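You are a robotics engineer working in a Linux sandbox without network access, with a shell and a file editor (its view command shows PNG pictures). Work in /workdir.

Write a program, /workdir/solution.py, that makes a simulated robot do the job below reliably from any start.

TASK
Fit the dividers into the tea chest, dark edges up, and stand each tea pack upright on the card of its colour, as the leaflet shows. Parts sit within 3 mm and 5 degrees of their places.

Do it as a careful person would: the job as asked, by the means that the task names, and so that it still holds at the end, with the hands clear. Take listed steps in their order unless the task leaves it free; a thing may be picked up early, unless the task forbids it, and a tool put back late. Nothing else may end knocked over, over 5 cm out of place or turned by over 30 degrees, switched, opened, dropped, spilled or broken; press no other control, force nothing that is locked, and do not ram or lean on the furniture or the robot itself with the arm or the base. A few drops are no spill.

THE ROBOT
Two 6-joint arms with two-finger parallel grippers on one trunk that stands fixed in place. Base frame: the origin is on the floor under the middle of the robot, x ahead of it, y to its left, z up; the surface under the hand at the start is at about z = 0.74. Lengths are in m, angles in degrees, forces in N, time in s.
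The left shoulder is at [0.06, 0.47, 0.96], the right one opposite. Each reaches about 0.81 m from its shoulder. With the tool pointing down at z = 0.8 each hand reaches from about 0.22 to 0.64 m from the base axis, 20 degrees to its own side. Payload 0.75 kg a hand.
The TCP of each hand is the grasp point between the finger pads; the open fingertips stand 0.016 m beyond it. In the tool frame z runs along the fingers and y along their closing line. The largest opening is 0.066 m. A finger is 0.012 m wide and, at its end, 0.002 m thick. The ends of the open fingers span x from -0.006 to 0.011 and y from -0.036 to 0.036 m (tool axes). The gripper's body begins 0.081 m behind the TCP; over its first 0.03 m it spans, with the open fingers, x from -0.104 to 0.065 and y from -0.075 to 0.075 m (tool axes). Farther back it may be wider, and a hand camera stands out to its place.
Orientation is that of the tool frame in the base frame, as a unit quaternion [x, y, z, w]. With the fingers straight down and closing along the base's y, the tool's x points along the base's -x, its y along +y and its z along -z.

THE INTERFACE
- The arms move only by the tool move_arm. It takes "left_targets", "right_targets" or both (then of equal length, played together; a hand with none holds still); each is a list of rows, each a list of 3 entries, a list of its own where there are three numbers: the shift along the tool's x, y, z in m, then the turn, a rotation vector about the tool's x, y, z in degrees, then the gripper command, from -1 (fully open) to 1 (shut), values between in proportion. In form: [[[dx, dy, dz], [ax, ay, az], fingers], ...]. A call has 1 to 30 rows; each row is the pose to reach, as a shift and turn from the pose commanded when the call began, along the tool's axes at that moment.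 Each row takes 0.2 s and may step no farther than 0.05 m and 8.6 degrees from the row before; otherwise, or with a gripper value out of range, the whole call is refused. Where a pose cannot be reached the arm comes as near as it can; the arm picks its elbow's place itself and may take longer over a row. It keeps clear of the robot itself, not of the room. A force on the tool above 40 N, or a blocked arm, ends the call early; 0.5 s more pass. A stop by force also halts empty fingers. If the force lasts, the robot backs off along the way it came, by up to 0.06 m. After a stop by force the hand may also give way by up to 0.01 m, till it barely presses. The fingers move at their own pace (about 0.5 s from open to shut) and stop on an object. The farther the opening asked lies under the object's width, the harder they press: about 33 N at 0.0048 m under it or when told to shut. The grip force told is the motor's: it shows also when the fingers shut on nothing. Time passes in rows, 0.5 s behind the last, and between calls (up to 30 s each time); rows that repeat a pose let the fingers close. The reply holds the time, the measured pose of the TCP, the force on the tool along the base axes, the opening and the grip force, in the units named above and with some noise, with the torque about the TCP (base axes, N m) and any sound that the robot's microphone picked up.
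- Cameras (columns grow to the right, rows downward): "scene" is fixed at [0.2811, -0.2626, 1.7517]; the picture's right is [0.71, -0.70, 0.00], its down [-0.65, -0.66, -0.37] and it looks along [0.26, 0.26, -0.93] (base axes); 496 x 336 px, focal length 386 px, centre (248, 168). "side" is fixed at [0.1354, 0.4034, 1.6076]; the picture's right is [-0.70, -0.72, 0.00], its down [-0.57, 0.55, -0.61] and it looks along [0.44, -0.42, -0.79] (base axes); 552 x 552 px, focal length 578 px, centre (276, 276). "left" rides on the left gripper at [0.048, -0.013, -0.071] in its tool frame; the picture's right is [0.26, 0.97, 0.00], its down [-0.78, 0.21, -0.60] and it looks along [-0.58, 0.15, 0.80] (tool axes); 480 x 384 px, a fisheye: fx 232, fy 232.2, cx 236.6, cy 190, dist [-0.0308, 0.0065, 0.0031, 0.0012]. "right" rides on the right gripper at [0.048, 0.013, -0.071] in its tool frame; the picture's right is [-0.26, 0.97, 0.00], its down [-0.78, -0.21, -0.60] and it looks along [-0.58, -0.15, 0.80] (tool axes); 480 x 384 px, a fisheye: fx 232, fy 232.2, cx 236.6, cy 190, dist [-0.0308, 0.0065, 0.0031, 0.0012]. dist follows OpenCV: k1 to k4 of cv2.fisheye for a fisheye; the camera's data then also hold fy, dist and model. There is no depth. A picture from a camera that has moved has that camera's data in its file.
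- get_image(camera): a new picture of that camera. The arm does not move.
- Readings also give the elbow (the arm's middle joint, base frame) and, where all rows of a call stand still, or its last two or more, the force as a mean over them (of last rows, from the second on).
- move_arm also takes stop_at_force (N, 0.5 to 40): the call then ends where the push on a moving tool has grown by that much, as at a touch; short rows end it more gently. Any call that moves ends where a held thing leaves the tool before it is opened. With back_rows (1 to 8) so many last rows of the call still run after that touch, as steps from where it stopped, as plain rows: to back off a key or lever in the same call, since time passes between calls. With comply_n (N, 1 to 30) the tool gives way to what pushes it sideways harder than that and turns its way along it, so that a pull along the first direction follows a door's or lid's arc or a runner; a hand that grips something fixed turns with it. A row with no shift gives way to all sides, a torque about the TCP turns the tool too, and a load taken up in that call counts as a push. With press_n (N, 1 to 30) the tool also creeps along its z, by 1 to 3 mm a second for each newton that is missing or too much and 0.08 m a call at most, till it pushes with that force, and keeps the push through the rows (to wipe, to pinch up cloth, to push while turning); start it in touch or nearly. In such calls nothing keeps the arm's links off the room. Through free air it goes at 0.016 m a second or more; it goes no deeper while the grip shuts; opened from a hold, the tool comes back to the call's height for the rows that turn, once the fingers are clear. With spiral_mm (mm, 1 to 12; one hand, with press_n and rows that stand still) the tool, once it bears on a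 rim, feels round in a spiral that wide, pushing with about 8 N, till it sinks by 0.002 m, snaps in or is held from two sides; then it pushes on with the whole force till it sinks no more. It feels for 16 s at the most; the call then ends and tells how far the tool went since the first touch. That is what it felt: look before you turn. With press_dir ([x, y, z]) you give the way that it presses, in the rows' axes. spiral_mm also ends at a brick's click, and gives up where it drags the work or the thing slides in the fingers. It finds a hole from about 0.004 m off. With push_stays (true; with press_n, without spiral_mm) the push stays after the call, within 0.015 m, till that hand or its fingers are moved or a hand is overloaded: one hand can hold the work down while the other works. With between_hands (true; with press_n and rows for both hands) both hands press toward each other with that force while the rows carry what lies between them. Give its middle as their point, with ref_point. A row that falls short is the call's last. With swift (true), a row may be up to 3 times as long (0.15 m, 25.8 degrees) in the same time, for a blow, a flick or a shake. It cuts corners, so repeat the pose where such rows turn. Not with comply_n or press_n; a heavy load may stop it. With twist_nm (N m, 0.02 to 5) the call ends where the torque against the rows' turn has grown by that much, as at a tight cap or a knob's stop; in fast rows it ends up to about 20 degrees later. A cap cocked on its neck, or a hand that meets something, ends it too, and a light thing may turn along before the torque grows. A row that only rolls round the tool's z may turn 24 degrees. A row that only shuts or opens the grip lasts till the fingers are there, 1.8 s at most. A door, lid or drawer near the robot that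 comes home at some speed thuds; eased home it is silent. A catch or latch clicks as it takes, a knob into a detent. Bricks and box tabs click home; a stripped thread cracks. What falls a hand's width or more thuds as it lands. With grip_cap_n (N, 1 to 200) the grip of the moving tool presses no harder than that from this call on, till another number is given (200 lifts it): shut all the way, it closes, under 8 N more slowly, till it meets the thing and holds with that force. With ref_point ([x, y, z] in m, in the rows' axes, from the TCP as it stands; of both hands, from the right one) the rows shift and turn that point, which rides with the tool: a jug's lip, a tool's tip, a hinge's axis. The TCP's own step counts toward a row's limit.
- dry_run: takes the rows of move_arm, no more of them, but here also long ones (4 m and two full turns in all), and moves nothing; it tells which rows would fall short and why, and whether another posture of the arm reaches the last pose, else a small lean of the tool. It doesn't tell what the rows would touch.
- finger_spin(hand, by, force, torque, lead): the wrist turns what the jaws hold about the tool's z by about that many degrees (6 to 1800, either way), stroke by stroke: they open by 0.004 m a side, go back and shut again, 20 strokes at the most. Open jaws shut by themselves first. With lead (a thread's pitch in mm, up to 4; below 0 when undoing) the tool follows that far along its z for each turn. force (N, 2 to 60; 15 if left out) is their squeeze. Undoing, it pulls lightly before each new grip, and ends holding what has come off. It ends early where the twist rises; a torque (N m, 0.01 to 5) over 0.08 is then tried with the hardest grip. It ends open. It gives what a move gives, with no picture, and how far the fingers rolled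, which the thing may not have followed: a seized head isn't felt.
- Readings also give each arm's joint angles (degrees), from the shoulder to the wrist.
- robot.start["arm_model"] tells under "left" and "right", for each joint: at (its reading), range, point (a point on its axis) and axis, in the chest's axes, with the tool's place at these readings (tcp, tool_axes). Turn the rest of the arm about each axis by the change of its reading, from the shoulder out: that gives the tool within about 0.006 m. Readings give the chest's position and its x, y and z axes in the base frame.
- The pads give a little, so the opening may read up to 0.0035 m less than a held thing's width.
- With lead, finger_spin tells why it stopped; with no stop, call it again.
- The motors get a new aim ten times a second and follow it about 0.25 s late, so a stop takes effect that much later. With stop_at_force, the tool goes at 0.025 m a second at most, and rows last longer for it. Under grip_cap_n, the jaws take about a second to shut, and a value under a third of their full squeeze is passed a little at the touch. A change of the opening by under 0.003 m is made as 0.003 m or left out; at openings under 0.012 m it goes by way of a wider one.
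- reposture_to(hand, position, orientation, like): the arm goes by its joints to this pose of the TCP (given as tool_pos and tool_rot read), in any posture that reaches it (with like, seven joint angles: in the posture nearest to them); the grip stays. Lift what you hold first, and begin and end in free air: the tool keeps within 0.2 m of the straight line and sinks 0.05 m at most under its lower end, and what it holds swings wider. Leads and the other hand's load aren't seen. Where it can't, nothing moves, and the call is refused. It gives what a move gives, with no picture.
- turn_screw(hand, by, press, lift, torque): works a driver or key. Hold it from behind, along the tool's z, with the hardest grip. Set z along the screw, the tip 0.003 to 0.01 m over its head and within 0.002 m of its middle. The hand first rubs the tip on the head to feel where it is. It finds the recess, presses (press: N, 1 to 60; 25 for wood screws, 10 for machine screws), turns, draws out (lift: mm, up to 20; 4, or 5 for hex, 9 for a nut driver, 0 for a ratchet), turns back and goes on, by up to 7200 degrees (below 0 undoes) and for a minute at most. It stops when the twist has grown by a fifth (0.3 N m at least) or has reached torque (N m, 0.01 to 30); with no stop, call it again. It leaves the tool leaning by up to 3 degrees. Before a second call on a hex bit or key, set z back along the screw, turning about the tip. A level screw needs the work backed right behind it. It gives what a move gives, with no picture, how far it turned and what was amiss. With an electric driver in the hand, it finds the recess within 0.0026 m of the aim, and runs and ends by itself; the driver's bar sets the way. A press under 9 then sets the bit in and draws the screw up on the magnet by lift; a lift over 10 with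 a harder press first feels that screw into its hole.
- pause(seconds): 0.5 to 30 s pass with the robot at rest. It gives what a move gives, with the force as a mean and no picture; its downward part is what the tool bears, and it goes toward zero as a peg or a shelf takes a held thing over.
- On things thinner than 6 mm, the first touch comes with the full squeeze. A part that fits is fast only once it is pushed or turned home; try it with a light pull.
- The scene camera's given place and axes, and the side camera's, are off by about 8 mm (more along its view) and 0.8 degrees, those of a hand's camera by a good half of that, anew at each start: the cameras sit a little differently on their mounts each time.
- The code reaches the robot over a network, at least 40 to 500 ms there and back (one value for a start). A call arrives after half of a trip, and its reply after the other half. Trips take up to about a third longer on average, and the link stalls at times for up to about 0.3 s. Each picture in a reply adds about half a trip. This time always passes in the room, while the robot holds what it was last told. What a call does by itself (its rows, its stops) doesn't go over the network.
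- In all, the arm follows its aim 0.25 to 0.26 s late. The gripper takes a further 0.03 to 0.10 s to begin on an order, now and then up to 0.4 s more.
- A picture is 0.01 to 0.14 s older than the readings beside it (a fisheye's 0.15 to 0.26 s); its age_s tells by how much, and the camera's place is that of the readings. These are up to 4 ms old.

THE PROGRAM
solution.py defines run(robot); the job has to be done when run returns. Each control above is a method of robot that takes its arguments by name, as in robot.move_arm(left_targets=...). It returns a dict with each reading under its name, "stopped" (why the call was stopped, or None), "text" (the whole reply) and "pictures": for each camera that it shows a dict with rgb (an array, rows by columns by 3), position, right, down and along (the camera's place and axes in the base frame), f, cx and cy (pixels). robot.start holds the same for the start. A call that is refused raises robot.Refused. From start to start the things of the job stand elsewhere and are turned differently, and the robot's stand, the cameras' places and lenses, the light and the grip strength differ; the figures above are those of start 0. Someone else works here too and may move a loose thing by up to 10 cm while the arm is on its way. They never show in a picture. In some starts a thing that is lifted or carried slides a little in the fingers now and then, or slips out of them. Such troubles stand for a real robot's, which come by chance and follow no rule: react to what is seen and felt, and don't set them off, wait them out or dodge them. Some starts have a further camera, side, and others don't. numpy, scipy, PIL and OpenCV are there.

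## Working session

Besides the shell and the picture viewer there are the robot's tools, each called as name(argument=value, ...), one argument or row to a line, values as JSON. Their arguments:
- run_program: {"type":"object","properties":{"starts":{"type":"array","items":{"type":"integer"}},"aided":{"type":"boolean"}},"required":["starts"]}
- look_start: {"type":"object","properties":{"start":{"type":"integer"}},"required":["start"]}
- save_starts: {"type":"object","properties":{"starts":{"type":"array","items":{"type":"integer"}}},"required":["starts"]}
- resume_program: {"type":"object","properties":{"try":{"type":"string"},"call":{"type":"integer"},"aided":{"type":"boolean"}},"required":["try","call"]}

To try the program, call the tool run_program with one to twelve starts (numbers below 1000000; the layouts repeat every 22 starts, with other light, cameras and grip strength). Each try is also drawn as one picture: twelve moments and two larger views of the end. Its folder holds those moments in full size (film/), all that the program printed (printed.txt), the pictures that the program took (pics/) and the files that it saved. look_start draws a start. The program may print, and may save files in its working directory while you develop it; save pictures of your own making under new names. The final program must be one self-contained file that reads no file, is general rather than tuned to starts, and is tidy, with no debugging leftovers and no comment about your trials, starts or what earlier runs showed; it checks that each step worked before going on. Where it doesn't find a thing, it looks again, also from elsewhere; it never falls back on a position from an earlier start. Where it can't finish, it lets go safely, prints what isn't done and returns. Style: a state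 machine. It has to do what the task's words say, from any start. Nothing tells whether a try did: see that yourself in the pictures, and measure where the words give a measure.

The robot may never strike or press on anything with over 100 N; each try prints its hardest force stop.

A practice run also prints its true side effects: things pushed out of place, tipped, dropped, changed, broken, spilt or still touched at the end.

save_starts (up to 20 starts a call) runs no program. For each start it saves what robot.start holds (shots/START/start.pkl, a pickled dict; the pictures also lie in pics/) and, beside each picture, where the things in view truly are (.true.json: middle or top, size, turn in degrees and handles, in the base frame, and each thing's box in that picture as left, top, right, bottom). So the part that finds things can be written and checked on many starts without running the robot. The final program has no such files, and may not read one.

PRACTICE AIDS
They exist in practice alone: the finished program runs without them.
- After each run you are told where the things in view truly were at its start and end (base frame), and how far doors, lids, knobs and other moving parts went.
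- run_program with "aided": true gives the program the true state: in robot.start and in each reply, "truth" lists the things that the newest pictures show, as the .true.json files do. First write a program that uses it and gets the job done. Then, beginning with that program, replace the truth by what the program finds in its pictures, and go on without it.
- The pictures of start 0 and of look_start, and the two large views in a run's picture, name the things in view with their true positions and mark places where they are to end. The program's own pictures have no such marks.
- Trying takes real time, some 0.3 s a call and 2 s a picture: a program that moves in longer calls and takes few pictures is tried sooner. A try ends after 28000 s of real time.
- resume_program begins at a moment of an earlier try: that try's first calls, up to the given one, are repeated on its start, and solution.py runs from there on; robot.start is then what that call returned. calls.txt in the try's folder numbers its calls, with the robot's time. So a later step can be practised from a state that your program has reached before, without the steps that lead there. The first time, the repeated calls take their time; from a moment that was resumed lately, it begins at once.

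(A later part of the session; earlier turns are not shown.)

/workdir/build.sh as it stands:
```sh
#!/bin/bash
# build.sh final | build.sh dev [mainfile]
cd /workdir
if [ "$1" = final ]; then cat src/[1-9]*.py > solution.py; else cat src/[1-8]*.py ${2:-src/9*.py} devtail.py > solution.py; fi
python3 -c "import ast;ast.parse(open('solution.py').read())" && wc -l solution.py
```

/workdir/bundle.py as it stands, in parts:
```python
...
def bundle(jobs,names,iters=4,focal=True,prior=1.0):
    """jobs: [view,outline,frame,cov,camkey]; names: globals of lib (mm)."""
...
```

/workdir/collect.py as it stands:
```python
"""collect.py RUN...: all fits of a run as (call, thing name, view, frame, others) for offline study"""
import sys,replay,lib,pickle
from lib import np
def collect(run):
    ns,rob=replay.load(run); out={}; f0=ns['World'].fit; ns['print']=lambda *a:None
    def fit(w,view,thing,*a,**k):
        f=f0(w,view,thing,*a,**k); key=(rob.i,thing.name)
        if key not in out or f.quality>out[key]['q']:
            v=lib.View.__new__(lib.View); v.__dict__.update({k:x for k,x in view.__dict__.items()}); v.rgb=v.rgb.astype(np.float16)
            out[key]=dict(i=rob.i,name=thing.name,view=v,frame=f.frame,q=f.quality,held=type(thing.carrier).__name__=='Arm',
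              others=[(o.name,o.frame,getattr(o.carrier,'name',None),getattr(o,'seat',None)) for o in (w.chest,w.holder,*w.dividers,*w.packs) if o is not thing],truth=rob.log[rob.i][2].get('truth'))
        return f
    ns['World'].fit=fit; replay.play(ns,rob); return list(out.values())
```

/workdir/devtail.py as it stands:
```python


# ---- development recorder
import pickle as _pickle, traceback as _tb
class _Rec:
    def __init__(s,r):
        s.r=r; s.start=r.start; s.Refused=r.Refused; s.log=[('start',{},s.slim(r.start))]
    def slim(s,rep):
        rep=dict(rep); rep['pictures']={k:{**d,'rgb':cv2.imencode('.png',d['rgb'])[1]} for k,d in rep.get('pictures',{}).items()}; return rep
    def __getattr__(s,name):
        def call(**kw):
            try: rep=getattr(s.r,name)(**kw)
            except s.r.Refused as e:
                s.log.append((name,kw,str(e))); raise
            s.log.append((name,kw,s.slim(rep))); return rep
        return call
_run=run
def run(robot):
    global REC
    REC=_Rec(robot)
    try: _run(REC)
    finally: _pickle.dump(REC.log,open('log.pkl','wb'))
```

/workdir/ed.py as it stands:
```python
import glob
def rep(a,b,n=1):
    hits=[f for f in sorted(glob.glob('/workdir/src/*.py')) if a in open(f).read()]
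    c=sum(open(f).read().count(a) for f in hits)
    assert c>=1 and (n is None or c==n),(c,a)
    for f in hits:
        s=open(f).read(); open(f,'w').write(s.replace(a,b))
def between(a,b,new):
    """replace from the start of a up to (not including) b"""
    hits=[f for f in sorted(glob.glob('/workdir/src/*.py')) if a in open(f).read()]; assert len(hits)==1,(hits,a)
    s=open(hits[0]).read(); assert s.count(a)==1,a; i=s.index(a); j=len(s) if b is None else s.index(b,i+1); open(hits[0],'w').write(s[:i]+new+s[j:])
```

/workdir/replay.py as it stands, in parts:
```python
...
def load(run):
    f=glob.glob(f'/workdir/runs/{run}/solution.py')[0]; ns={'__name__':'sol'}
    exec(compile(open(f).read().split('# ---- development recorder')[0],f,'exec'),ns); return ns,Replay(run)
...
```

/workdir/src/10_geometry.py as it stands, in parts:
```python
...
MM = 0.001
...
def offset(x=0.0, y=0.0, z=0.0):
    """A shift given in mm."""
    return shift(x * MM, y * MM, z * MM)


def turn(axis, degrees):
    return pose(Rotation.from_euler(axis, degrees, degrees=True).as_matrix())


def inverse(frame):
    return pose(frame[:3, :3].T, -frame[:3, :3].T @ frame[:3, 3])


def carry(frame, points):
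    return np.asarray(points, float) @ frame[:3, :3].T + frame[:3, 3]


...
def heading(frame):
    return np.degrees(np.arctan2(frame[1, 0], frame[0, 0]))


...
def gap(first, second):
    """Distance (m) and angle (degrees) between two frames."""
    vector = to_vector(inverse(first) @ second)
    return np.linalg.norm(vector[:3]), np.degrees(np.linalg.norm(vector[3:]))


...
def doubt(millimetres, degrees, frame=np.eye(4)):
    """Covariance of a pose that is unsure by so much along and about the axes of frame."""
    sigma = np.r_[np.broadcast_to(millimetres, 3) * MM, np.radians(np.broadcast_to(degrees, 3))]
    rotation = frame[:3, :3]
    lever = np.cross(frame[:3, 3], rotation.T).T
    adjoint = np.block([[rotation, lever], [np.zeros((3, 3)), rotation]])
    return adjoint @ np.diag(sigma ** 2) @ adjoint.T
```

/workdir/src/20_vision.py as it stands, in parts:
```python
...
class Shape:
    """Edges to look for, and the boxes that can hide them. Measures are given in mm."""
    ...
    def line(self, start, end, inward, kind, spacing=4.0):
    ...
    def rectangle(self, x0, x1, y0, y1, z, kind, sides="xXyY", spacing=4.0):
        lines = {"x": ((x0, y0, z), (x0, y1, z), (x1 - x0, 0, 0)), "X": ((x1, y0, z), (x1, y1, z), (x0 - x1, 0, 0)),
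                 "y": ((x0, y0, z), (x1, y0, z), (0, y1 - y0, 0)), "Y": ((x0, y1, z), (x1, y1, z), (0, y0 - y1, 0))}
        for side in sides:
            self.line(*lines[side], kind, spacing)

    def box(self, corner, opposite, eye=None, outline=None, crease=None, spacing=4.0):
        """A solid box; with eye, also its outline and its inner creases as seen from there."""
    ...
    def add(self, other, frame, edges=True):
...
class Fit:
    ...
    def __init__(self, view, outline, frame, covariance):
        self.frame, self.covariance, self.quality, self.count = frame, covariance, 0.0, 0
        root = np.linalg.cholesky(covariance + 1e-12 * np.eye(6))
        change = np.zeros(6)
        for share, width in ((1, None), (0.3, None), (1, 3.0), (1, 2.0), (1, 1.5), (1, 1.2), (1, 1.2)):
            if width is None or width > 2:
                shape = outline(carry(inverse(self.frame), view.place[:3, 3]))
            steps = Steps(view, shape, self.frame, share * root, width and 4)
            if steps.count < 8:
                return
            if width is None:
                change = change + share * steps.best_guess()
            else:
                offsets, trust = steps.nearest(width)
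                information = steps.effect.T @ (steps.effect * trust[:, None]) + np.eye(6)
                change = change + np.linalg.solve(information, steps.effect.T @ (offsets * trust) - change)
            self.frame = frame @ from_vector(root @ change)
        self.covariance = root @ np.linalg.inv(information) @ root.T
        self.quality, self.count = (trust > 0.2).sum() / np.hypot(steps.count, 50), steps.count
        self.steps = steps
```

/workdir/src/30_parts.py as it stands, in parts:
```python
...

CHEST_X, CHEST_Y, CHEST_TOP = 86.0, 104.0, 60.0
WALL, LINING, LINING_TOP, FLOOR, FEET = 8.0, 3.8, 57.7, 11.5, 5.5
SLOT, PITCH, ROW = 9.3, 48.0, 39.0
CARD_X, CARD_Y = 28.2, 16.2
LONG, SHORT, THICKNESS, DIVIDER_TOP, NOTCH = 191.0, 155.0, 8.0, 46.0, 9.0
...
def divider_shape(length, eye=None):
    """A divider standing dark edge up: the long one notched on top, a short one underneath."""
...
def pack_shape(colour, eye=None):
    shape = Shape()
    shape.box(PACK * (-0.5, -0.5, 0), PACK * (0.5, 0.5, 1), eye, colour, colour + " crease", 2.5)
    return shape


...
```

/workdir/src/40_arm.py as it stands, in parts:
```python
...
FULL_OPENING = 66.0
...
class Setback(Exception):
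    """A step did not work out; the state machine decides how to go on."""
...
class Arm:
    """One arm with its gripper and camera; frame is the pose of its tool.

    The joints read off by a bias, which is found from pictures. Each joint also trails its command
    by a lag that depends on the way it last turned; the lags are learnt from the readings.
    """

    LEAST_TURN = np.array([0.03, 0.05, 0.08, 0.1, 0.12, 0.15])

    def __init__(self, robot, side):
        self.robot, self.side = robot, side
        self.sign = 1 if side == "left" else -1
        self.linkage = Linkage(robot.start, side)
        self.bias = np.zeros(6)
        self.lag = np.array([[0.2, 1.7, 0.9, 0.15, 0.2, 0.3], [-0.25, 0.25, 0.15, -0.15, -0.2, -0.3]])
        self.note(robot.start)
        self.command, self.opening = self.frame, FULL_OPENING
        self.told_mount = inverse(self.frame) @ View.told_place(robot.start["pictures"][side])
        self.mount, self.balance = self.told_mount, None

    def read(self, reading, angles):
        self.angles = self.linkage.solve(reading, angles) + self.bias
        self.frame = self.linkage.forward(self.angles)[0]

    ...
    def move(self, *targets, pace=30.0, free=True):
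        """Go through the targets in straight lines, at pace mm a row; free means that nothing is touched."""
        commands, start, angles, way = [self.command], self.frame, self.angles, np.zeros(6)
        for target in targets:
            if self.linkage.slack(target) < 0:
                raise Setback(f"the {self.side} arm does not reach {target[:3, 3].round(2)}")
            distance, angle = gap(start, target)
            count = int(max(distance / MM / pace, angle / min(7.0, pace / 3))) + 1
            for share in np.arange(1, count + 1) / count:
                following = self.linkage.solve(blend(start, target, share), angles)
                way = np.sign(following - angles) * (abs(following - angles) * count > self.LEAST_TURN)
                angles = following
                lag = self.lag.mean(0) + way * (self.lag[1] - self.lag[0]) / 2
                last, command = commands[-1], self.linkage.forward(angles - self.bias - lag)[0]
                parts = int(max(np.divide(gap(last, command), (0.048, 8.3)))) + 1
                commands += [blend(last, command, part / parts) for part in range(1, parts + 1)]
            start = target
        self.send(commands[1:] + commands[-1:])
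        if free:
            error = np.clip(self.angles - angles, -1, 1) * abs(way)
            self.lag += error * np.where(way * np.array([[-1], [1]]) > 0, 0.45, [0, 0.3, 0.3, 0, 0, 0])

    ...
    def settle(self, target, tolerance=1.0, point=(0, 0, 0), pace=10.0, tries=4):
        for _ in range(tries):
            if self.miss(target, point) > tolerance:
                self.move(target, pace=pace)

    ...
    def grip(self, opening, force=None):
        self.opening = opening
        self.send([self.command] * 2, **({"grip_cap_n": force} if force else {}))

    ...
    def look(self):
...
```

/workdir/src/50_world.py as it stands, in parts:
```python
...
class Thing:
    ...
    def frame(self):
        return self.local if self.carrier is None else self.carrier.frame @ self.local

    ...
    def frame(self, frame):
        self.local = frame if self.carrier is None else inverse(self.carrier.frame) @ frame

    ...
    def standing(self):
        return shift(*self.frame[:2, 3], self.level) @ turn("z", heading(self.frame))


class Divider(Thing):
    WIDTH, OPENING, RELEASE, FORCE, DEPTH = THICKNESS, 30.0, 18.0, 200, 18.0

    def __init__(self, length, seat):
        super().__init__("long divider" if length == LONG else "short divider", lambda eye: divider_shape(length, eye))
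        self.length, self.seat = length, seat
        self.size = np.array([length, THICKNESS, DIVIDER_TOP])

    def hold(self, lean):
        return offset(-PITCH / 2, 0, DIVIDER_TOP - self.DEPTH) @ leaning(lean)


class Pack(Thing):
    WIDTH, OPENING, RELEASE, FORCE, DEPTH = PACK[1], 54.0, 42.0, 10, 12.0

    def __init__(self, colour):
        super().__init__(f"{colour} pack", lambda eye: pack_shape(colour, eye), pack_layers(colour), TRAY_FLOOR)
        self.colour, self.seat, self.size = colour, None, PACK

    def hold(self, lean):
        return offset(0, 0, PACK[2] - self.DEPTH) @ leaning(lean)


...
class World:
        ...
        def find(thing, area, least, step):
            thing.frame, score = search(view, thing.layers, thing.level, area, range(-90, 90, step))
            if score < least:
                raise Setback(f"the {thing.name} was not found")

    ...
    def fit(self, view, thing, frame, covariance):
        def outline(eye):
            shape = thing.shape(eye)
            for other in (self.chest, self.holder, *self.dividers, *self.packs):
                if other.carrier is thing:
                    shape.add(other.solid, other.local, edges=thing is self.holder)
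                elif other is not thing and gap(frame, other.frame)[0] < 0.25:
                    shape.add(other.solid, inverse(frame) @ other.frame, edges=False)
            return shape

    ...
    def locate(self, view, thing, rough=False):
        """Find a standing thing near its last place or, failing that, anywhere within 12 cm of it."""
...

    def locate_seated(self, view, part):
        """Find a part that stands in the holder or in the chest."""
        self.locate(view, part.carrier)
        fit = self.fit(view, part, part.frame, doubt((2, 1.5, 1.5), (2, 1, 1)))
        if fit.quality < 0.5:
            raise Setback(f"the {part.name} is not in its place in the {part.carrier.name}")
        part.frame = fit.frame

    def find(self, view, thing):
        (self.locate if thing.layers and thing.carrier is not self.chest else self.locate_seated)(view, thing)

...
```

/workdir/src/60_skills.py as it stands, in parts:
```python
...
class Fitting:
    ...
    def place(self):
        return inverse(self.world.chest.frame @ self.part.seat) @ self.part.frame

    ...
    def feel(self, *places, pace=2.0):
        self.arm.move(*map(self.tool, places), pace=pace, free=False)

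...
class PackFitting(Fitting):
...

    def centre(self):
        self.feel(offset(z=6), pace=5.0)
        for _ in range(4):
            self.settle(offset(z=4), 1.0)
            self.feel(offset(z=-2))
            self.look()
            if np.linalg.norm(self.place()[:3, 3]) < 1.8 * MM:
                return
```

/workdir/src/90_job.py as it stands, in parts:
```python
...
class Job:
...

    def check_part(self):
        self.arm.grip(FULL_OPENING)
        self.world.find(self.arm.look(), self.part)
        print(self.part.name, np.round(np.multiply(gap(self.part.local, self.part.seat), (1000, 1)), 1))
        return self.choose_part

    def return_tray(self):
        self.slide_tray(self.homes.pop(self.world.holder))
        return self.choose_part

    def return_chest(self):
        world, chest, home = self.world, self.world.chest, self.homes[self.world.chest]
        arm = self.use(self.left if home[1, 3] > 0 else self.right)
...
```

View /workdir/v/m.png

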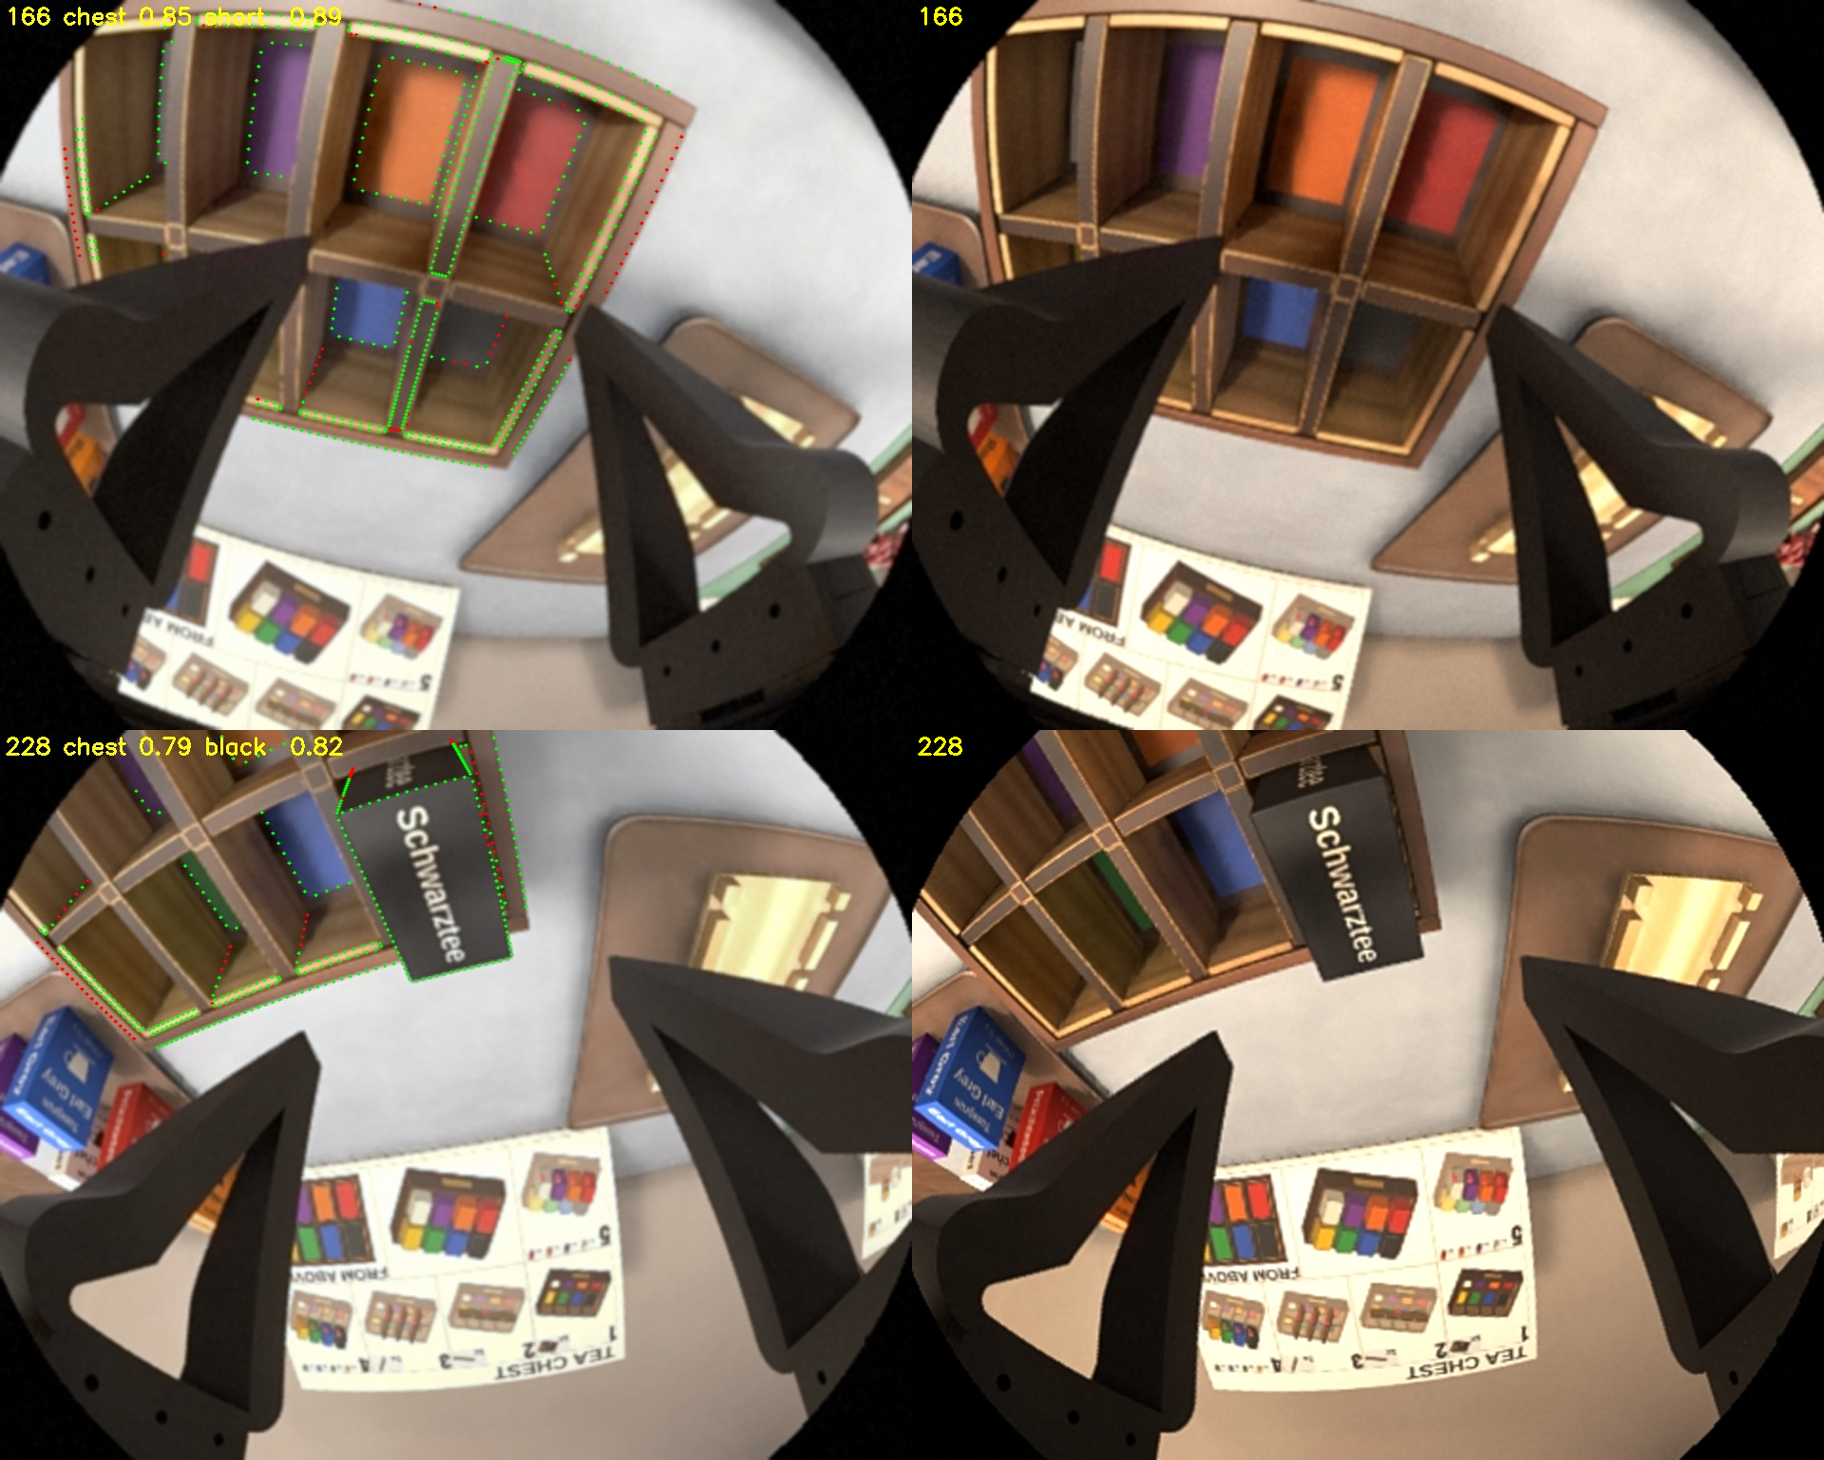

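```bash
cd /workdir && cat > t_c2.py <<'E'
from bundle import *
import collect
D=[d for d in collect.collect('016_start5') if d['name']=='chest']
P=dict(OX=86.,OY=103.,TX=60.,TY=57.7,LXo=78.,LXi=74.2,LYo=96.,LYi=92.2,LTX=57.7,LTY=57.7,SL=9.3,CX=28.2,CY=16.2,RW=39.,FT=5.5,CZ=11.3)
for k,v in P.items(): setattr(lib,k,v)
def cs(eye=None):
    shape=Shape(); L=lib
    shape.box((-CHEST_X, -CHEST_Y+2, L.FT), (CHEST_X-1, CHEST_Y-2, 11))
    for angle in (0, 90, 180, 270):
        deep,top,lo,face,lt,wide,slots=(L.OY,L.TY,L.LYo,L.LYi,L.LTY,CHEST_X,[0]) if angle%180 else (L.OX,L.TX,L.LXo,L.LXi,L.LTX,CHEST_Y,[-48,0,48])
        side=Shape()
        side.box((lo, -wide+2, L.FT), (deep, wide-2, top))
        contour = L.FT if eye is not None and carry(turn("z", -angle), eye)[0] > deep * MM else top
        side.line((deep, WALL - wide, contour), (deep, wide - WALL, contour), (-1, 0, 0), "dark")
        ends = [WALL + LINING - wide, *(y + s * L.SL / 2 for y in slots for s in (-1, 1)), wide - WALL - LINING]
        for start, end in zip(ends[::2], ends[1::2]):
            side.box((face, start, 0), (lo, end, lt))
            side.rectangle(face, lo, start, end, lt, "light", "xX")
        for y in slots:
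            for sign in (-1, 1):
                edge = y + sign * L.SL / 2
                side.line((face, edge, FLOOR), (face, edge, lt), (0, sign, 0), "light", 6.0)
                side.line((face, edge, lt), (lo, edge, lt), (0, sign, 0), "light")
        shape.add(side, turn("z", angle))
    for x in(L.RW,-L.RW):
      for y in(-72,-24,24,72):
        shape.rectangle(x - L.CX, x + L.CX, y - L.CY, y + L.CY, L.CZ, "card", spacing=6.0)
    return shape
def shp(n,eye=None):
    if 'pack' in n: return pack_shape(n.split()[0],eye)
    return {'chest':cs,'divider holder':holder_shape,'long divider':lambda e:divider_shape(LONG,e),'short divider':lambda e:divider_shape(SHORT,e)}[n](eye)
def job(d):
    d['view'].rgb=d['view'].rgb.astype(np.float32)
    oth=Shape()
    for n,F,c,_ in d['others']:
        if gap(F,d['frame'])[0]<0.2: oth.add(shp(n),inverse(d['frame'])@F,edges=False)
    return [d['view'],lambda eye:cs(eye).add(oth,np.eye(4)),d['frame'],doubt(3,1.5),'r']
J=[job(d) for d in D]
names=[k for k in P if k!='CZ']
fits=bundle(J,names,focal=False,prior=0.3)
for d,f in zip(D,fits):
    top=f.frame@offset(z=50); print(d['i'],'%.2f'%f.quality,f.count,(top[:3,3]*1e3).round(1),np.degrees(f.frame[:2,2]).round(1),'%.1f'%heading(f.frame),(d['view'].place[:3,3]*1e3-top[:3,3]*1e3).round())
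E
time python3 t_c2.py
```

```text
52 q 0.793 r 0.215 {'OX': 86.15, 'OY': 104.92, 'TX': 59.23, 'TY': 55.74, 'LXo': 77.91, 'LXi': 74.24, 'LYo': 95.76, 'LYi': 92.1, 'LTX': 57.42, 'LTY': 57.59, 'SL': 9.54, 'CX': 28.24, 'CY': 16.19, 'RW': 38.95, 'FT': 3.97} [232.]
53 q 0.831 r 0.188 {'OX': 86.25, 'OY': 105.2, 'TX': 59.34, 'TY': 56.09, 'LXo': 77.97, 'LXi': 74.3, 'LYo': 95.78, 'LYi': 92.1, 'LTX': 57.51, 'LTY': 57.63, 'SL': 9.53, 'CX': 28.25, 'CY': 16.18, 'RW': 38.99, 'FT': 5.17} [232.]
10 0.95 506 [506.4 -49.8 796.1] [-1.9  2.4] -7.1 [-194.    2.  142.]
12 0.86 663 [509.1 -53.6 787.2] [-1.3  3.1] -6.8 [-206. -178.  185.]
14 0.91 672 [509.6 -54.3 788.3] [-1.3  2.3] -7.6 [-136.  -91.  243.]
16 0.85 710 [504.7 -51.1 781.6] [-0.7  3.4] -7.0 [ -49. -173.  174.]
27 0.93 526 [500.7 -42.  791.9] [0.6 0.7] -3.3 [-205.   22.  156.]
29 0.90 655 [510.5 -42.5 794. ] [0.1 0.6] -3.3 [-183.  218.  184.]
31 0.86 661 [503.4 -48.1 792.4] [0.6 1.3] -3.6 [-116.  120.  242.]
33 0.87 697 [506.4 -48.  792.7] [0.2 0.8] -3.5 [-25. 180. 169.]
51 0.93 612 [494.6 -33.7 789.4] [-0.2 -0.4] -4.9 [-92. -68. 144.]
53 0.89 391 [494.  -34.  789.8] [-0.2 -0.3] -4.9 [-105.  -51.   95.]
55 0.91 317 [493.8 -34.6 789.9] [-0.2 -0.5] -4.9 [-105.  -51.   66.]
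63 0.90 539 [329.2 -23.3 789.2] [ 0.  -0.4] 1.1 [-103.  -64.  136.]
75 0.93 469 [337.4 -29.8 789. ] [-0.1  0.2] 0.2 [-22.  91. 145.]
80 0.94 375 [337.4 -29.4 789.6] [-0.2  0.3] 0.2 [-11.  95. 108.]
82 0.93 347 [337.2 -29.7 789.5] [-0.3  0.4] 0.1 [-11.  80. 109.]
85 0.86 239 [336.8 -29.5 789.9] [-0.5  0.5] 0.3 [-11.  77.  73.]
90 0.92 578 [337.4 -30.  789.4] [-0.2  0.3] 0.1 [-11.  78. 128.]
101 0.87 409 [336.1 -30.4 789.4] [0.  0.4] -0.1 [-90. -10. 141.]
104 0.81 314 [335.8 -30.1 789.4] [0.2 0.3] -0.1 [-96. -10. 108.]
106 0.84 342 [336.8 -30.  789.4] [0.2 0.3] 0.1 [-77. -10. 112.]
109 0.79 317 [336.7 -30.  789.5] [0.1 0.2] 0.0 [-72. -12.  77.]
114 0.90 573 [337.  -30.1 789.2] [0.2 0.2] 0.1 [-73. -12. 131.]
124 0.85 418 [336.1 -30.5 789.3] [0.4 0.4] -0.3 [-107.  -59.  124.]
132 0.93 319 [335.3 -30.6 789.5] [0.2 0.6] -0.4 [-113.  -58.   89.]
134 0.94 293 [335.5 -30.3 789.5] [0.3 0.5] -0.3 [-100.  -57.   92.]
137 0.84 198 [335.8 -30.2 789.5] [0.2 0.2] -0.2 [-98. -58.  58.]
142 0.90 458 [336.2 -30.6 789.4] [0.3 0.4] -0.3 [-98. -60. 115.]
152 0.80 306 [335.4 -30.1 789.5] [0.2 0.2] -0.2 [-90.  39. 141.]
156 0.83 222 [335.5 -29.7 789.8] [0.3 0.2] -0.1 [-98.  37. 111.]
158 0.84 234 [336.6 -29.5 789.8] [0.3 0.2] 0.1 [-78.  37. 111.]
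161 0.84 198 [336.5 -29.5 789.7] [0.1 0.2] -0.1 [-75.  36.  77.]
166 0.87 447 [336.7 -29.7 789.6] [0.2 0.2] -0.0 [-75.  36. 132.]
191 0.74 231 [329.8 -20.2 788.3] [ 0.4 -0. ] 1.0 [-32.  63. 183.]
196 0.78 205 [329.5 -22.  788.2] [ 0.2 -0.2] 1.2 [-32.  83. 147.]
202 0.78 215 [329.9 -21.6 788.4] [ 0.2 -0.2] 1.2 [-31.  82. 127.]
207 0.81 143 [329.5 -21.7 788.4] [0.2 0. ] 1.1 [-31.  81.  91.]
211 0.80 137 [329.1 -21.6 788.5] [0.2 0. ] 1.2 [-30.  81.  94.]
217 0.82 140 [329.3 -21.5 788.6] [0.2 0. ] 1.1 [-32.  81.  92.]
223 0.81 140 [329.1 -21.7 788.6] [ 0.2 -0. ] 1.1 [-31.  81.  94.]
228 0.78 258 [329.9 -21.8 788. ] [ 0.1 -0.2] 1.2 [-31.  82. 153.]
240 0.91 231 [329.1 -21.3 789.1] [-0. -0.] 0.9 [-20.  24. 196.]
243 0.75 209 [329.  -21.1 788.8] [0.3 0.1] 0.8 [-15.  33. 160.]
246 0.69 172 [328.6 -21.3 789.5] [ 0.  -0.4] 1.1 [-14.  34. 138.]
250 0.68 129 [328.8 -22.7 790.3] [-0.1 -1.3] 1.1 [-16.  35. 104.]
254 0.69 124 [328.6 -22.6 790.3] [-0.2 -1.3] 1.1 [-14.  34. 106.]
259 0.79 246 [329.  -21.4 789.2] [-0.  -0.2] 1.0 [-16.  32. 161.]
269 0.75 145 [328.4 -21.6 789.8] [-0.4 -0.3] 1.1 [-23. -24. 201.]
271 0.83 150 [329.  -21.7 789.4] [0.4 0.3] 0.7 [-16. -15. 160.]
275 0.83 134 [328.  -18.3 793.4] [-0.7  1.6] 1.3 [-12. -17. 136.]
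279 0.68 103 [328.6 -22.4 789.6] [ 0.  -0.2] 1.0 [-15. -12. 104.]
284 0.78 208 [328.6 -22.  789.2] [-0.2 -0.3] 1.1 [-15. -11. 162.]
295 0.65 74 [328.1 -22.3 789. ] [-0.4 -0.3] 1.1 [-23. -73. 196.]
299 0.51 70 [328.3 -22.6 788.9] [-0.3 -0.3] 0.9 [-15. -62. 161.]
real	1m0.569s
user	1m49.276s
sys	0m0.558s
```

```bash
cd /workdir && python3 - <<'E'
from ed import *
rep("WALL, LINING, LINING_TOP, FLOOR, FEET = 8.0, 3.8, 57.7, 11.5, 5.5","WALL, LINING, LINING_TOP, FLOOR, FEET = 8.0, 3.8, 57.2, 11.0, 5.0")
rep("CHEST_X, CHEST_Y, CHEST_TOP = 86.0, 104.0, 60.0","CHEST_X, CHEST_Y, CHEST_TOP = 86.0, 104.0, 59.4")
rep("SLOT, PITCH, ROW = 9.3, 48.0, 39.0","SLOT, PITCH, ROW = 9.4, 48.0, 39.0")
rep("np.array([[0.2, 1.7, 0.9, 0.15, 0.2, 0.3], [-0.25, 0.25, 0.15, -0.15, -0.2, -0.3]])","np.array([[0.2, 1.7, 0.9, 0.07, 0.03, 0.2], [-0.25, 0.25, 0.15, -0.07, -0.03, -0.2]])")
rep("""    LEAST_TURN = np.array([0.03, 0.05, 0.08, 0.1, 0.12, 0.15])
""","""    LEAST_TURN = np.array([0.03, 0.05, 0.08, 0.1, 0.12, 0.15])
    LEARNING = [0.45, 0.45, 0.45, 0.15, 0.15, 0.3], [0, 0.3, 0.3, 0.1, 0.1, 0]
""")
rep("np.where(way * np.array([[-1], [1]]) > 0, 0.45, [0, 0.3, 0.3, 0, 0, 0])","np.where(way * np.array([[-1], [1]]) > 0, *self.LEARNING)")
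rep("shape.add(other.solid, other.local, edges=thing is self.holder)","shape.add(other.solid, other.local)")
between("    def locate_seated(","    def find(self, view, thing)",'''    def follow_chest(self, view):
        """Keep track of the chest while a held part hides most of it."""
        fit = self.fit(view, self.chest, self.chest.standing(), doubt((0.8, 0.8, 0.5), 0.25, offset(z=LINING_TOP)))
        if fit.found > 0.55 * fit.count:
            self.chest.frame = fit.frame
        elif fit.count > 50:
            self.locate(view, self.chest)

    def locate_seated(self, view, part):
        """Find a part that stands in the holder or in the chest."""
        if part.carrier is self.chest:
            self.follow_chest(view)
        else:
            self.locate(view, part.carrier)
        fit = self.fit(view, part, part.frame, doubt(*part.PLAY))
        if fit.quality < 0.5:
            raise Setback(f"the {part.name} is not in its place in the {part.carrier.name}")
        part.frame = fit.frame

''')
rep("self.frame, self.covariance, self.quality, self.count = frame, covariance, 0.0, 0","self.frame, self.covariance, self.quality, self.count, self.found = frame, covariance, 0.0, 0, 0")
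rep("        self.quality, self.count = (trust > 0.2).sum() / np.hypot(steps.count, 50), steps.count\n","        self.count, self.found = steps.count, (trust > 0.2).sum()\n        self.quality = self.found / np.hypot(self.count, 50)\n")
rep("THICKNESS, 30.0, 18.0, 200, 18.0\n","THICKNESS, 30.0, 18.0, 200, 18.0\n    PLAY = (2, 1.5, 1.5), (2, 1, 1)\n")
rep("PACK[1], 54.0, 42.0, 10, 12.0\n","PACK[1], 54.0, 42.0, 10, 12.0\n    PLAY = (2, 2, 0.6), (0.3, 0.3, 2)\n")
between("    def centre(self):",None,'''    def centre(self):
        self.feel(offset(z=6), pace=5.0)
        self.look()
        for tolerance in (1.0, 1.2, 1.4, 1.6, 1.8):
            self.settle(offset(z=3), 0.9)
            self.feel(offset(z=-2))
            if np.linalg.norm(self.place()[:2, 3]) < tolerance * MM and self.place()[2, 3] < 1.5 * MM:
                return
''')
between("    def check_part(self):","    def return_tray",'''    def check_part(self):
        part = self.part
        part.local = part.seat
        self.arm.grip(FULL_OPENING)
        self.world.find(self.arm.look(), part)
        tops = np.array([(-0.5, 0, 1), (0.5, 0, 1)]) * part.size * MM
        print(part.name, ((carry(part.local, tops) - carry(part.seat, tops)) / MM).round(1).ravel())
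        if part in self.world.dividers:
            part.local = part.seat
        return self.choose_part

''')
E
./build.sh dev
```

```text
1254 solution.py
```

run_program(
  starts=[5,0,1,2],
  aided=true,
)

```text
start 5: the program ran to its end; ended at 709 s after 463 calls; force stops 0; side effects: none; picture: runs/017_start5/film.png
truly, at the start (base frame, m): long divider middle [0.648, 0.236, 0.773], turned -96.0 degrees; short divider middle [0.469, 0.255, 0.773], turned -96.0 degrees; short divider middle [0.529, 0.248, 0.773], turned -96.0 degrees; short divider middle [0.588, 0.242, 0.773], turned -96.0 degrees; black tea pack middle [0.507, -0.425, 0.785], turned -95.0 degrees; blue tea pack middle [0.423, -0.251, 0.785], turned -99.0 degrees; green tea pack middle [0.617, -0.354, 0.785], turned -99.0 degrees; yellow tea pack middle [0.406, -0.414, 0.785], turned -96.0 degrees; red tea pack middle [0.525, -0.262, 0.785], turned -98.0 degrees; orange tea pack middle [0.626, -0.273, 0.785], turned -97.0 degrees; purple tea pack middle [0.414, -0.333, 0.785], turned -94.0 degrees; white tea pack middle [0.516, -0.343, 0.785], turned -93.0 degrees; tea tray middle [0.516, -0.343, 0.746], turned -96.0 degrees; tea chest middle [0.502, -0.045, 0.77], turned -96.0 degrees; divider holder middle [0.559, 0.245, 0.753], turned -96.0 degrees; divider tray middle [0.578, 0.243, 0.746], turned -96.0 degrees
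truly, at the end (base frame, m): long divider middle [0.504, -0.033, 0.774], turned -94.0 degrees; short divider middle [0.508, 0.014, 0.774], turned -4.0 degrees; short divider middle [0.501, -0.081, 0.774], turned -5.0 degrees; short divider middle [0.505, -0.034, 0.774], turned -5.0 degrees; black tea pack middle [0.549, 0.035, 0.792], turned -94.0 degrees; blue tea pack middle [0.545, -0.012, 0.792], turned -94.0 degrees; green tea pack middle [0.539, -0.061, 0.792], turned -95.0 degrees; yellow tea pack middle [0.537, -0.108, 0.792], turned -95.0 degrees; red tea pack middle [0.47, 0.041, 0.792], turned -94.0 degrees; orange tea pack middle [0.467, -0.005, 0.792], turned -94.0 degrees; purple tea pack middle [0.462, -0.053, 0.792], turned -95.0 degrees; white tea pack middle [0.46, -0.101, 0.792], turned -94.0 degrees; raisin box middle [0.244, -0.817, 0.75], turned -8.0 degrees; cocoa drink box middle [0.12, -0.804, 0.757], turned -4.0 degrees; cheese pack middle [0.358, -0.829, 0.75], turned -5.0 degrees; breakfast tray middle [0.529, 0.726, 0.749], turned -96.0 degrees
long divider [ 0.  -0.6 -2.   0.4 -0.5  2.4]
short divider [ 0.3  0.3 -0.4  0.3  0.4 -0.7]
short divider [ 1.1 -0.3 -2.6  1.  -0.7  0.9]
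short divider [ 0.4  0.1 -3.5  0.3 -1.4  2.4]
black pack [-0.9 -1.   0.3 -0.9 -0.3  0.3]
blue pack [-0.6  0.6 -0.2 -0.6  0.7 -0. ]
green pack [-3.  -1.3  0.1 -3.  -1.4  0.3]
yellow pack [-1.2  0.6 -0.5 -1.2  0.6 -0.2]
red pack [-1.  -0.3 -0.2 -1.  -0.4 -0.1]
orange pack [-1.2  1.2  0.3 -1.2  1.2  0.4]
purple pack [-2.3  0.6 -0.1 -2.3  0.6  0.1]
white pack [-0.3  1.   0.2 -0.3  1.6  0.4]

start 0: the program ran to its end; ended at 582 s after 382 calls; force stops 0; side effects: tc white is still touched; picture: runs/017_start0/film.png
truly, at the start (base frame, m): long divider middle [0.591, 0.281, 0.773], turned -82.0 degrees; short divider middle [0.413, 0.256, 0.773], turned -82.0 degrees; short divider middle [0.472, 0.265, 0.773], turned -82.0 degrees; short divider middle [0.531, 0.273, 0.773], turned -82.0 degrees; black tea pack middle [0.608, -0.383, 0.785], turned -82.0 degrees; blue tea pack middle [0.486, -0.233, 0.785], turned -86.0 degrees; green tea pack middle [0.699, -0.289, 0.785], turned -86.0 degrees; yellow tea pack middle [0.507, -0.396, 0.785], turned -83.0 degrees; red tea pack middle [0.587, -0.22, 0.785], turned -85.0 degrees; orange tea pack middle [0.688, -0.207, 0.785], turned -84.0 degrees; purple tea pack middle [0.497, -0.315, 0.785], turned -81.0 degrees; white tea pack middle [0.618, -0.302, 0.785], turned -94.0 degrees; divider holder middle [0.502, 0.269, 0.753], turned -82.0 degrees; divider tray middle [0.522, 0.271, 0.746], turned -82.0 degrees; tea chest middle [0.516, -0.015, 0.77], turned -83.0 degrees
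truly, at the end (base frame, m): long divider middle [0.322, -0.017, 0.774], turned -88.0 degrees; short divider middle [0.32, 0.031, 0.774], turned 2.0 degrees; short divider middle [0.324, -0.066, 0.774], turned 2.0 degrees; short divider middle [0.322, -0.018, 0.774], turned 3.0 degrees; black tea pack middle [0.357, 0.056, 0.792], turned -88.0 degrees; blue tea pack middle [0.36, 0.009, 0.792], turned -88.0 degrees; green tea pack middle [0.362, -0.039, 0.792], turned -87.0 degrees; yellow tea pack middle [0.366, -0.088, 0.792], turned -87.0 degrees; red tea pack middle [0.281, 0.053, 0.792], turned -87.0 degrees; orange tea pack middle [0.284, 0.003, 0.792], turned -87.0 degrees; purple tea pack middle [0.284, -0.043, 0.792], turned -87.0 degrees; white tea pack middle [0.285, -0.09, 0.828], turned -88.0 degrees; tea chest middle [0.322, -0.017, 0.77], turned -88.0 degrees; breakfast tray middle [0.364, 0.742, 0.749], turned -83.0 degrees; tea tray middle [0.598, -0.302, 0.746], turned -83.0 degrees; divider holder middle [0.501, 0.269, 0.753], turned -82.0 degrees
long divider [ 0.1 -0.5 -1.6 -0.  -0.5  2.6]
short divider [ 0.4  0.1 -1.8  0.3 -0.2  2.4]
short divider [ 0.2 -0.1 -0.5  0.2 -0.6 -0.2]
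short divider [ 0.6  0.1 -1.4  0.6  0.2 -0.1]
black pack [-1.7  0.4  0.4 -1.7  0.3  0.4]
blue pack [-0.4  0.3  0.7 -0.4  0.1  0.7]
green pack [-0.9  1.   0.7 -0.9  0.8  0.8]
yellow pack [1.5 0.1 0.4 1.5 0.2 0.6]
red pack [1.5 0.6 0.1 1.5 0.6 0.2]
orange pack [ 1.4 -1.8  0.1  1.4 -1.8  0.2]
purple pack [0.1 0.1 0.4 0.1 0.1 0.4]
the chest is not to be seen

start 1: the program ran to its end; ended at 628 s after 417 calls; force stops 0; side effects: none; picture: runs/017_start1/film.png
truly, at the start (base frame, m): long divider middle [0.628, 0.297, 0.773], turned -92.0 degrees; short divider middle [0.448, 0.303, 0.773], turned -92.0 degrees; short divider middle [0.508, 0.301, 0.773], turned -92.0 degrees; short divider middle [0.568, 0.299, 0.773], turned -92.0 degrees; black tea pack middle [0.536, -0.372, 0.785], turned -91.0 degrees; blue tea pack middle [0.439, -0.205, 0.785], turned -95.0 degrees; green tea pack middle [0.64, -0.294, 0.785], turned -95.0 degrees; yellow tea pack middle [0.434, -0.369, 0.785], turned -92.0 degrees; red tea pack middle [0.541, -0.208, 0.785], turned -94.0 degrees; orange tea pack middle [0.643, -0.212, 0.785], turned -93.0 degrees; purple tea pack middle [0.437, -0.287, 0.785], turned -90.0 degrees; white tea pack middle [0.539, -0.29, 0.785], turned -89.0 degrees; tea chest middle [0.503, 0.006, 0.77], turned -92.0 degrees; divider holder middle [0.538, 0.3, 0.753], turned -92.0 degrees; divider tray middle [0.558, 0.299, 0.746], turned -92.0 degrees; tea tray middle [0.539, -0.29, 0.746], turned -92.0 degrees
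truly, at the end (base frame, m): long divider middle [0.475, -0.019, 0.774], turned -91.0 degrees; short divider middle [0.476, 0.029, 0.774], turned -1.0 degrees; short divider middle [0.474, -0.067, 0.774], turned -1.0 degrees; short divider middle [0.475, -0.019, 0.774], turned -1.0 degrees; black tea pack middle [0.515, 0.052, 0.792], turned -91.0 degrees; blue tea pack middle [0.515, 0.005, 0.792], turned -92.0 degrees; green tea pack middle [0.513, -0.043, 0.792], turned -92.0 degrees; yellow tea pack middle [0.512, -0.093, 0.792], turned -92.0 degrees; red tea pack middle [0.437, 0.055, 0.792], turned -91.0 degrees; orange tea pack middle [0.437, 0.006, 0.792], turned -91.0 degrees; purple tea pack middle [0.436, -0.043, 0.792], turned -91.0 degrees; white tea pack middle [0.434, -0.09, 0.792], turned -92.0 degrees; cocoa drink box middle [0.177, -0.779, 0.757], turned 0.0 degrees; raisin box middle [0.302, -0.783, 0.75], turned -4.0 degrees; cheese pack middle [0.417, -0.787, 0.75], turned -1.0 degrees; breakfast tray middle [0.473, 0.777, 0.749], turned -92.0 degrees
long divider [ 0.2 -0.8 -2.3  0.2 -0.7  2.2]
short divider [ 0.3  0.  -0.5  0.3  0.5 -0.8]
short divider [ 0.6 -0.1 -1.2  0.6  0.5 -0.7]
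short divider [ 0.1  0.2 -1.1  0.1  0.5 -1.3]
black pack [-1.3  0.7  0.7 -1.3  0.4  0.6]
blue pack [-1.1  0.6  0.3 -1.1  0.5  0.4]
green pack [-1.   1.3  0.5 -1.   1.3  0.6]
yellow pack [-1.1 -1.1 -0.3 -1.1 -1.3 -0.2]
red pack [-1.6  0.1 -0.2 -1.6  0.3  0. ]
orange pack [-0.1 -0.1  0.2 -0.1 -0.1  0.4]
purple pack [ 0.1 -0.7 -0.1  0.1 -0.6  0. ]
white pack [-0.3  0.2 -0.1 -0.3  0.   0.2]

start 2: the program ran to its end; ended at 663 s after 412 calls; force stops 0; side effects: none; picture: runs/017_start2/film.png
truly, at the start (base frame, m): long divider middle [0.647, 0.193, 0.773], turned -101.0 degrees; short divider middle [0.47, 0.227, 0.773], turned -101.0 degrees; short divider middle [0.529, 0.216, 0.773], turned -101.0 degrees; short divider middle [0.588, 0.204, 0.773], turned -101.0 degrees; black tea pack middle [0.478, -0.457, 0.785], turned -98.0 degrees; blue tea pack middle [0.404, -0.278, 0.785], turned -102.0 degrees; green tea pack middle [0.592, -0.392, 0.785], turned -102.0 degrees; yellow tea pack middle [0.377, -0.44, 0.785], turned -99.0 degrees; red tea pack middle [0.504, -0.295, 0.785], turned -101.0 degrees; orange tea pack middle [0.605, -0.311, 0.785], turned -100.0 degrees; purple tea pack middle [0.39, -0.359, 0.785], turned -97.0 degrees; white tea pack middle [0.503, -0.365, 0.785], turned 45.0 degrees; tea tray middle [0.491, -0.376, 0.746], turned -99.0 degrees; tea chest middle [0.494, -0.077, 0.77], turned -99.0 degrees; divider holder middle [0.558, 0.21, 0.753], turned -101.0 degrees
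truly, at the end (base frame, m): long divider middle [0.493, -0.031, 0.774], turned -98.0 degrees; short divider middle [0.5, 0.016, 0.774], turned -8.0 degrees; short divider middle [0.486, -0.078, 0.774], turned -9.0 degrees; short divider middle [0.493, -0.032, 0.774], turned -8.0 degrees; black tea pack middle [0.542, 0.035, 0.792], turned -98.0 degrees; blue tea pack middle [0.536, -0.012, 0.792], turned -98.0 degrees; green tea pack middle [0.529, -0.062, 0.792], turned -98.0 degrees; yellow tea pack middle [0.52, -0.108, 0.792], turned -99.0 degrees; red tea pack middle [0.465, 0.045, 0.792], turned -98.0 degrees; orange tea pack middle [0.459, 0.0, 0.792], turned -98.0 degrees; purple tea pack middle [0.451, -0.049, 0.792], turned -98.0 degrees; white tea pack middle [0.444, -0.096, 0.792], turned 82.0 degrees; raisin box middle [0.193, -0.834, 0.75], turned -11.0 degrees; cocoa drink box middle [0.07, -0.813, 0.757], turned -7.0 degrees; cheese pack middle [0.306, -0.852, 0.75], turned -8.0 degrees; tea tray middle [0.491, -0.376, 0.746], turned -99.0 degrees
the orange pack is not to be seen
long divider [ 0.2 -0.7 -1.8 -0.1 -0.7  1. ]
short divider [ 0.4  0.1 -2.4  0.3 -0.4  2.3]
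short divider [ 0.3  0.6 -2.   0.3 -0.4  1.3]
short divider [ 0.1 -0.  -1.1  0.1 -0.5 -0.6]
black pack [-1.3  1.   0.1 -1.3  1.1  0.3]
blue pack [-0.9  1.4  0.5 -0.9  1.8  0.7]
green pack [-0.6 -1.7  0.3 -0.6 -1.5  0.5]
yellow pack [-2.  -0.9 -0.4 -2.  -1.1 -0.2]
red pack [-0.7  0.3  0.1 -0.7  0.5  0.4]
orange pack [-0.6  1.4  0.5 -0.6  1.9  0.8]
purple pack [-0.6  0.2  0.  -0.6  0.1  0.4]
white pack [-1.6  0.5  0.8 -1.6  1.   1.1]
```

```bash
cd /workdir && cat > cmp.py <<'E'
"""cmp.py RUN...: true errors of the parts in the chest (from the truth in aided replies)"""
import sys,pickle,numpy as np,re
np.set_printoptions(suppress=True,precision=1,linewidth=200)
C=dict(zip('black blue green yellow red orange purple white'.split(),[(x,k*48) for x in(39,-39) for k in(1.5,.5,-.5,-1.5)]))
A=[]
for run in sys.argv[1:]:
    L=pickle.load(open(f'runs/{run}/log.pkl','rb')); E={}
    for n,kw,r in L:
        T=isinstance(r,dict) and r['pictures'] and r.get('truth')
        ch=T and [t for t in T if t['name']=='tea chest']
        if not ch: continue
        ch=ch[0]; ds=[t for t in T if 'divider' in t['name'] and abs(t['centre'][2]-.774)<1e-4]
        yaw=np.mean([ch['yaw']+90]+[(t['yaw']+45)%90-45 for t in ds]); a=np.radians(yaw); R=np.array([[np.cos(a),np.sin(a)],[-np.sin(a),np.cos(a)]])
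        for t in T:
            c=t['name'].split()[0]
            if c in C and abs(t['centre'][2]-.792)<1e-4:
                E.setdefault(c,{})[tuple(ch['centre'])]=R@(np.array(t['centre'])-ch['centre'])[:2]*1e3-C[c]
    V={m[0]:np.array(m[1].split(),float)[:2] for m in re.findall(r'(\w+) pack \[(.*)\]',open(f'runs/{run}/printed.txt').read())}
    print(run,' '.join(f"{c[:3]}{np.mean(list(e.values()),0)}" for c,e in E.items()))
    A+=[(*(V[c]-np.mean(list(e.values()),0)),*np.mean(list(e.values()),0)) for c,e in E.items() if c in V]
A=np.array(A); print('vision-truth, truth: mean',A.mean(0),'sd',A.std(0))
E
python3 cmp.py 017_start5 017_start0 017_start1 017_start2; (python3 trace.py 017_start5 017_start0 & python3 trace.py 017_start1 017_start2; wait) >/dev/null
```

```text
017_start5 bla[ 0.3 -0.7] blu[0.4 0.3] gre[-2.4 -1.6] yel[-0.2  0.3] red[-0.8 -0.3] ora[-0.6  1.7] pur[-2.4  0.7] whi[-0.3  0.7]
017_start0 bla[-1.2 -0.4] blu[-0.   0.5] gre[0.1 0.5] yel[ 2.2 -0.6] red[ 0.7 -0.5] ora[ 1.8 -2.6] pur[ 0.  -0.5]
017_start1 bla[0.7 0.2] blu[0.  1.1] gre[0.3 0.9] yel[-0.5 -1.2] red[-0.5  1.2] ora[0.7 0. ] pur[ 1.  -1.2] whi[ 0.3 -0.2]
017_start2 bla[0.  0.5] blu[0.4 1.5] gre[ 0.6 -1.6] yel[-1.  -0.5] red[-0.  -0.4] ora[0.4 1.5] pur[-0.3  0.5] whi[-1.   0.6]
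vision-truth, truth: mean [-0.7  0.2 -0.   0. ] sd [0.5 0.5 1.  1. ]
```

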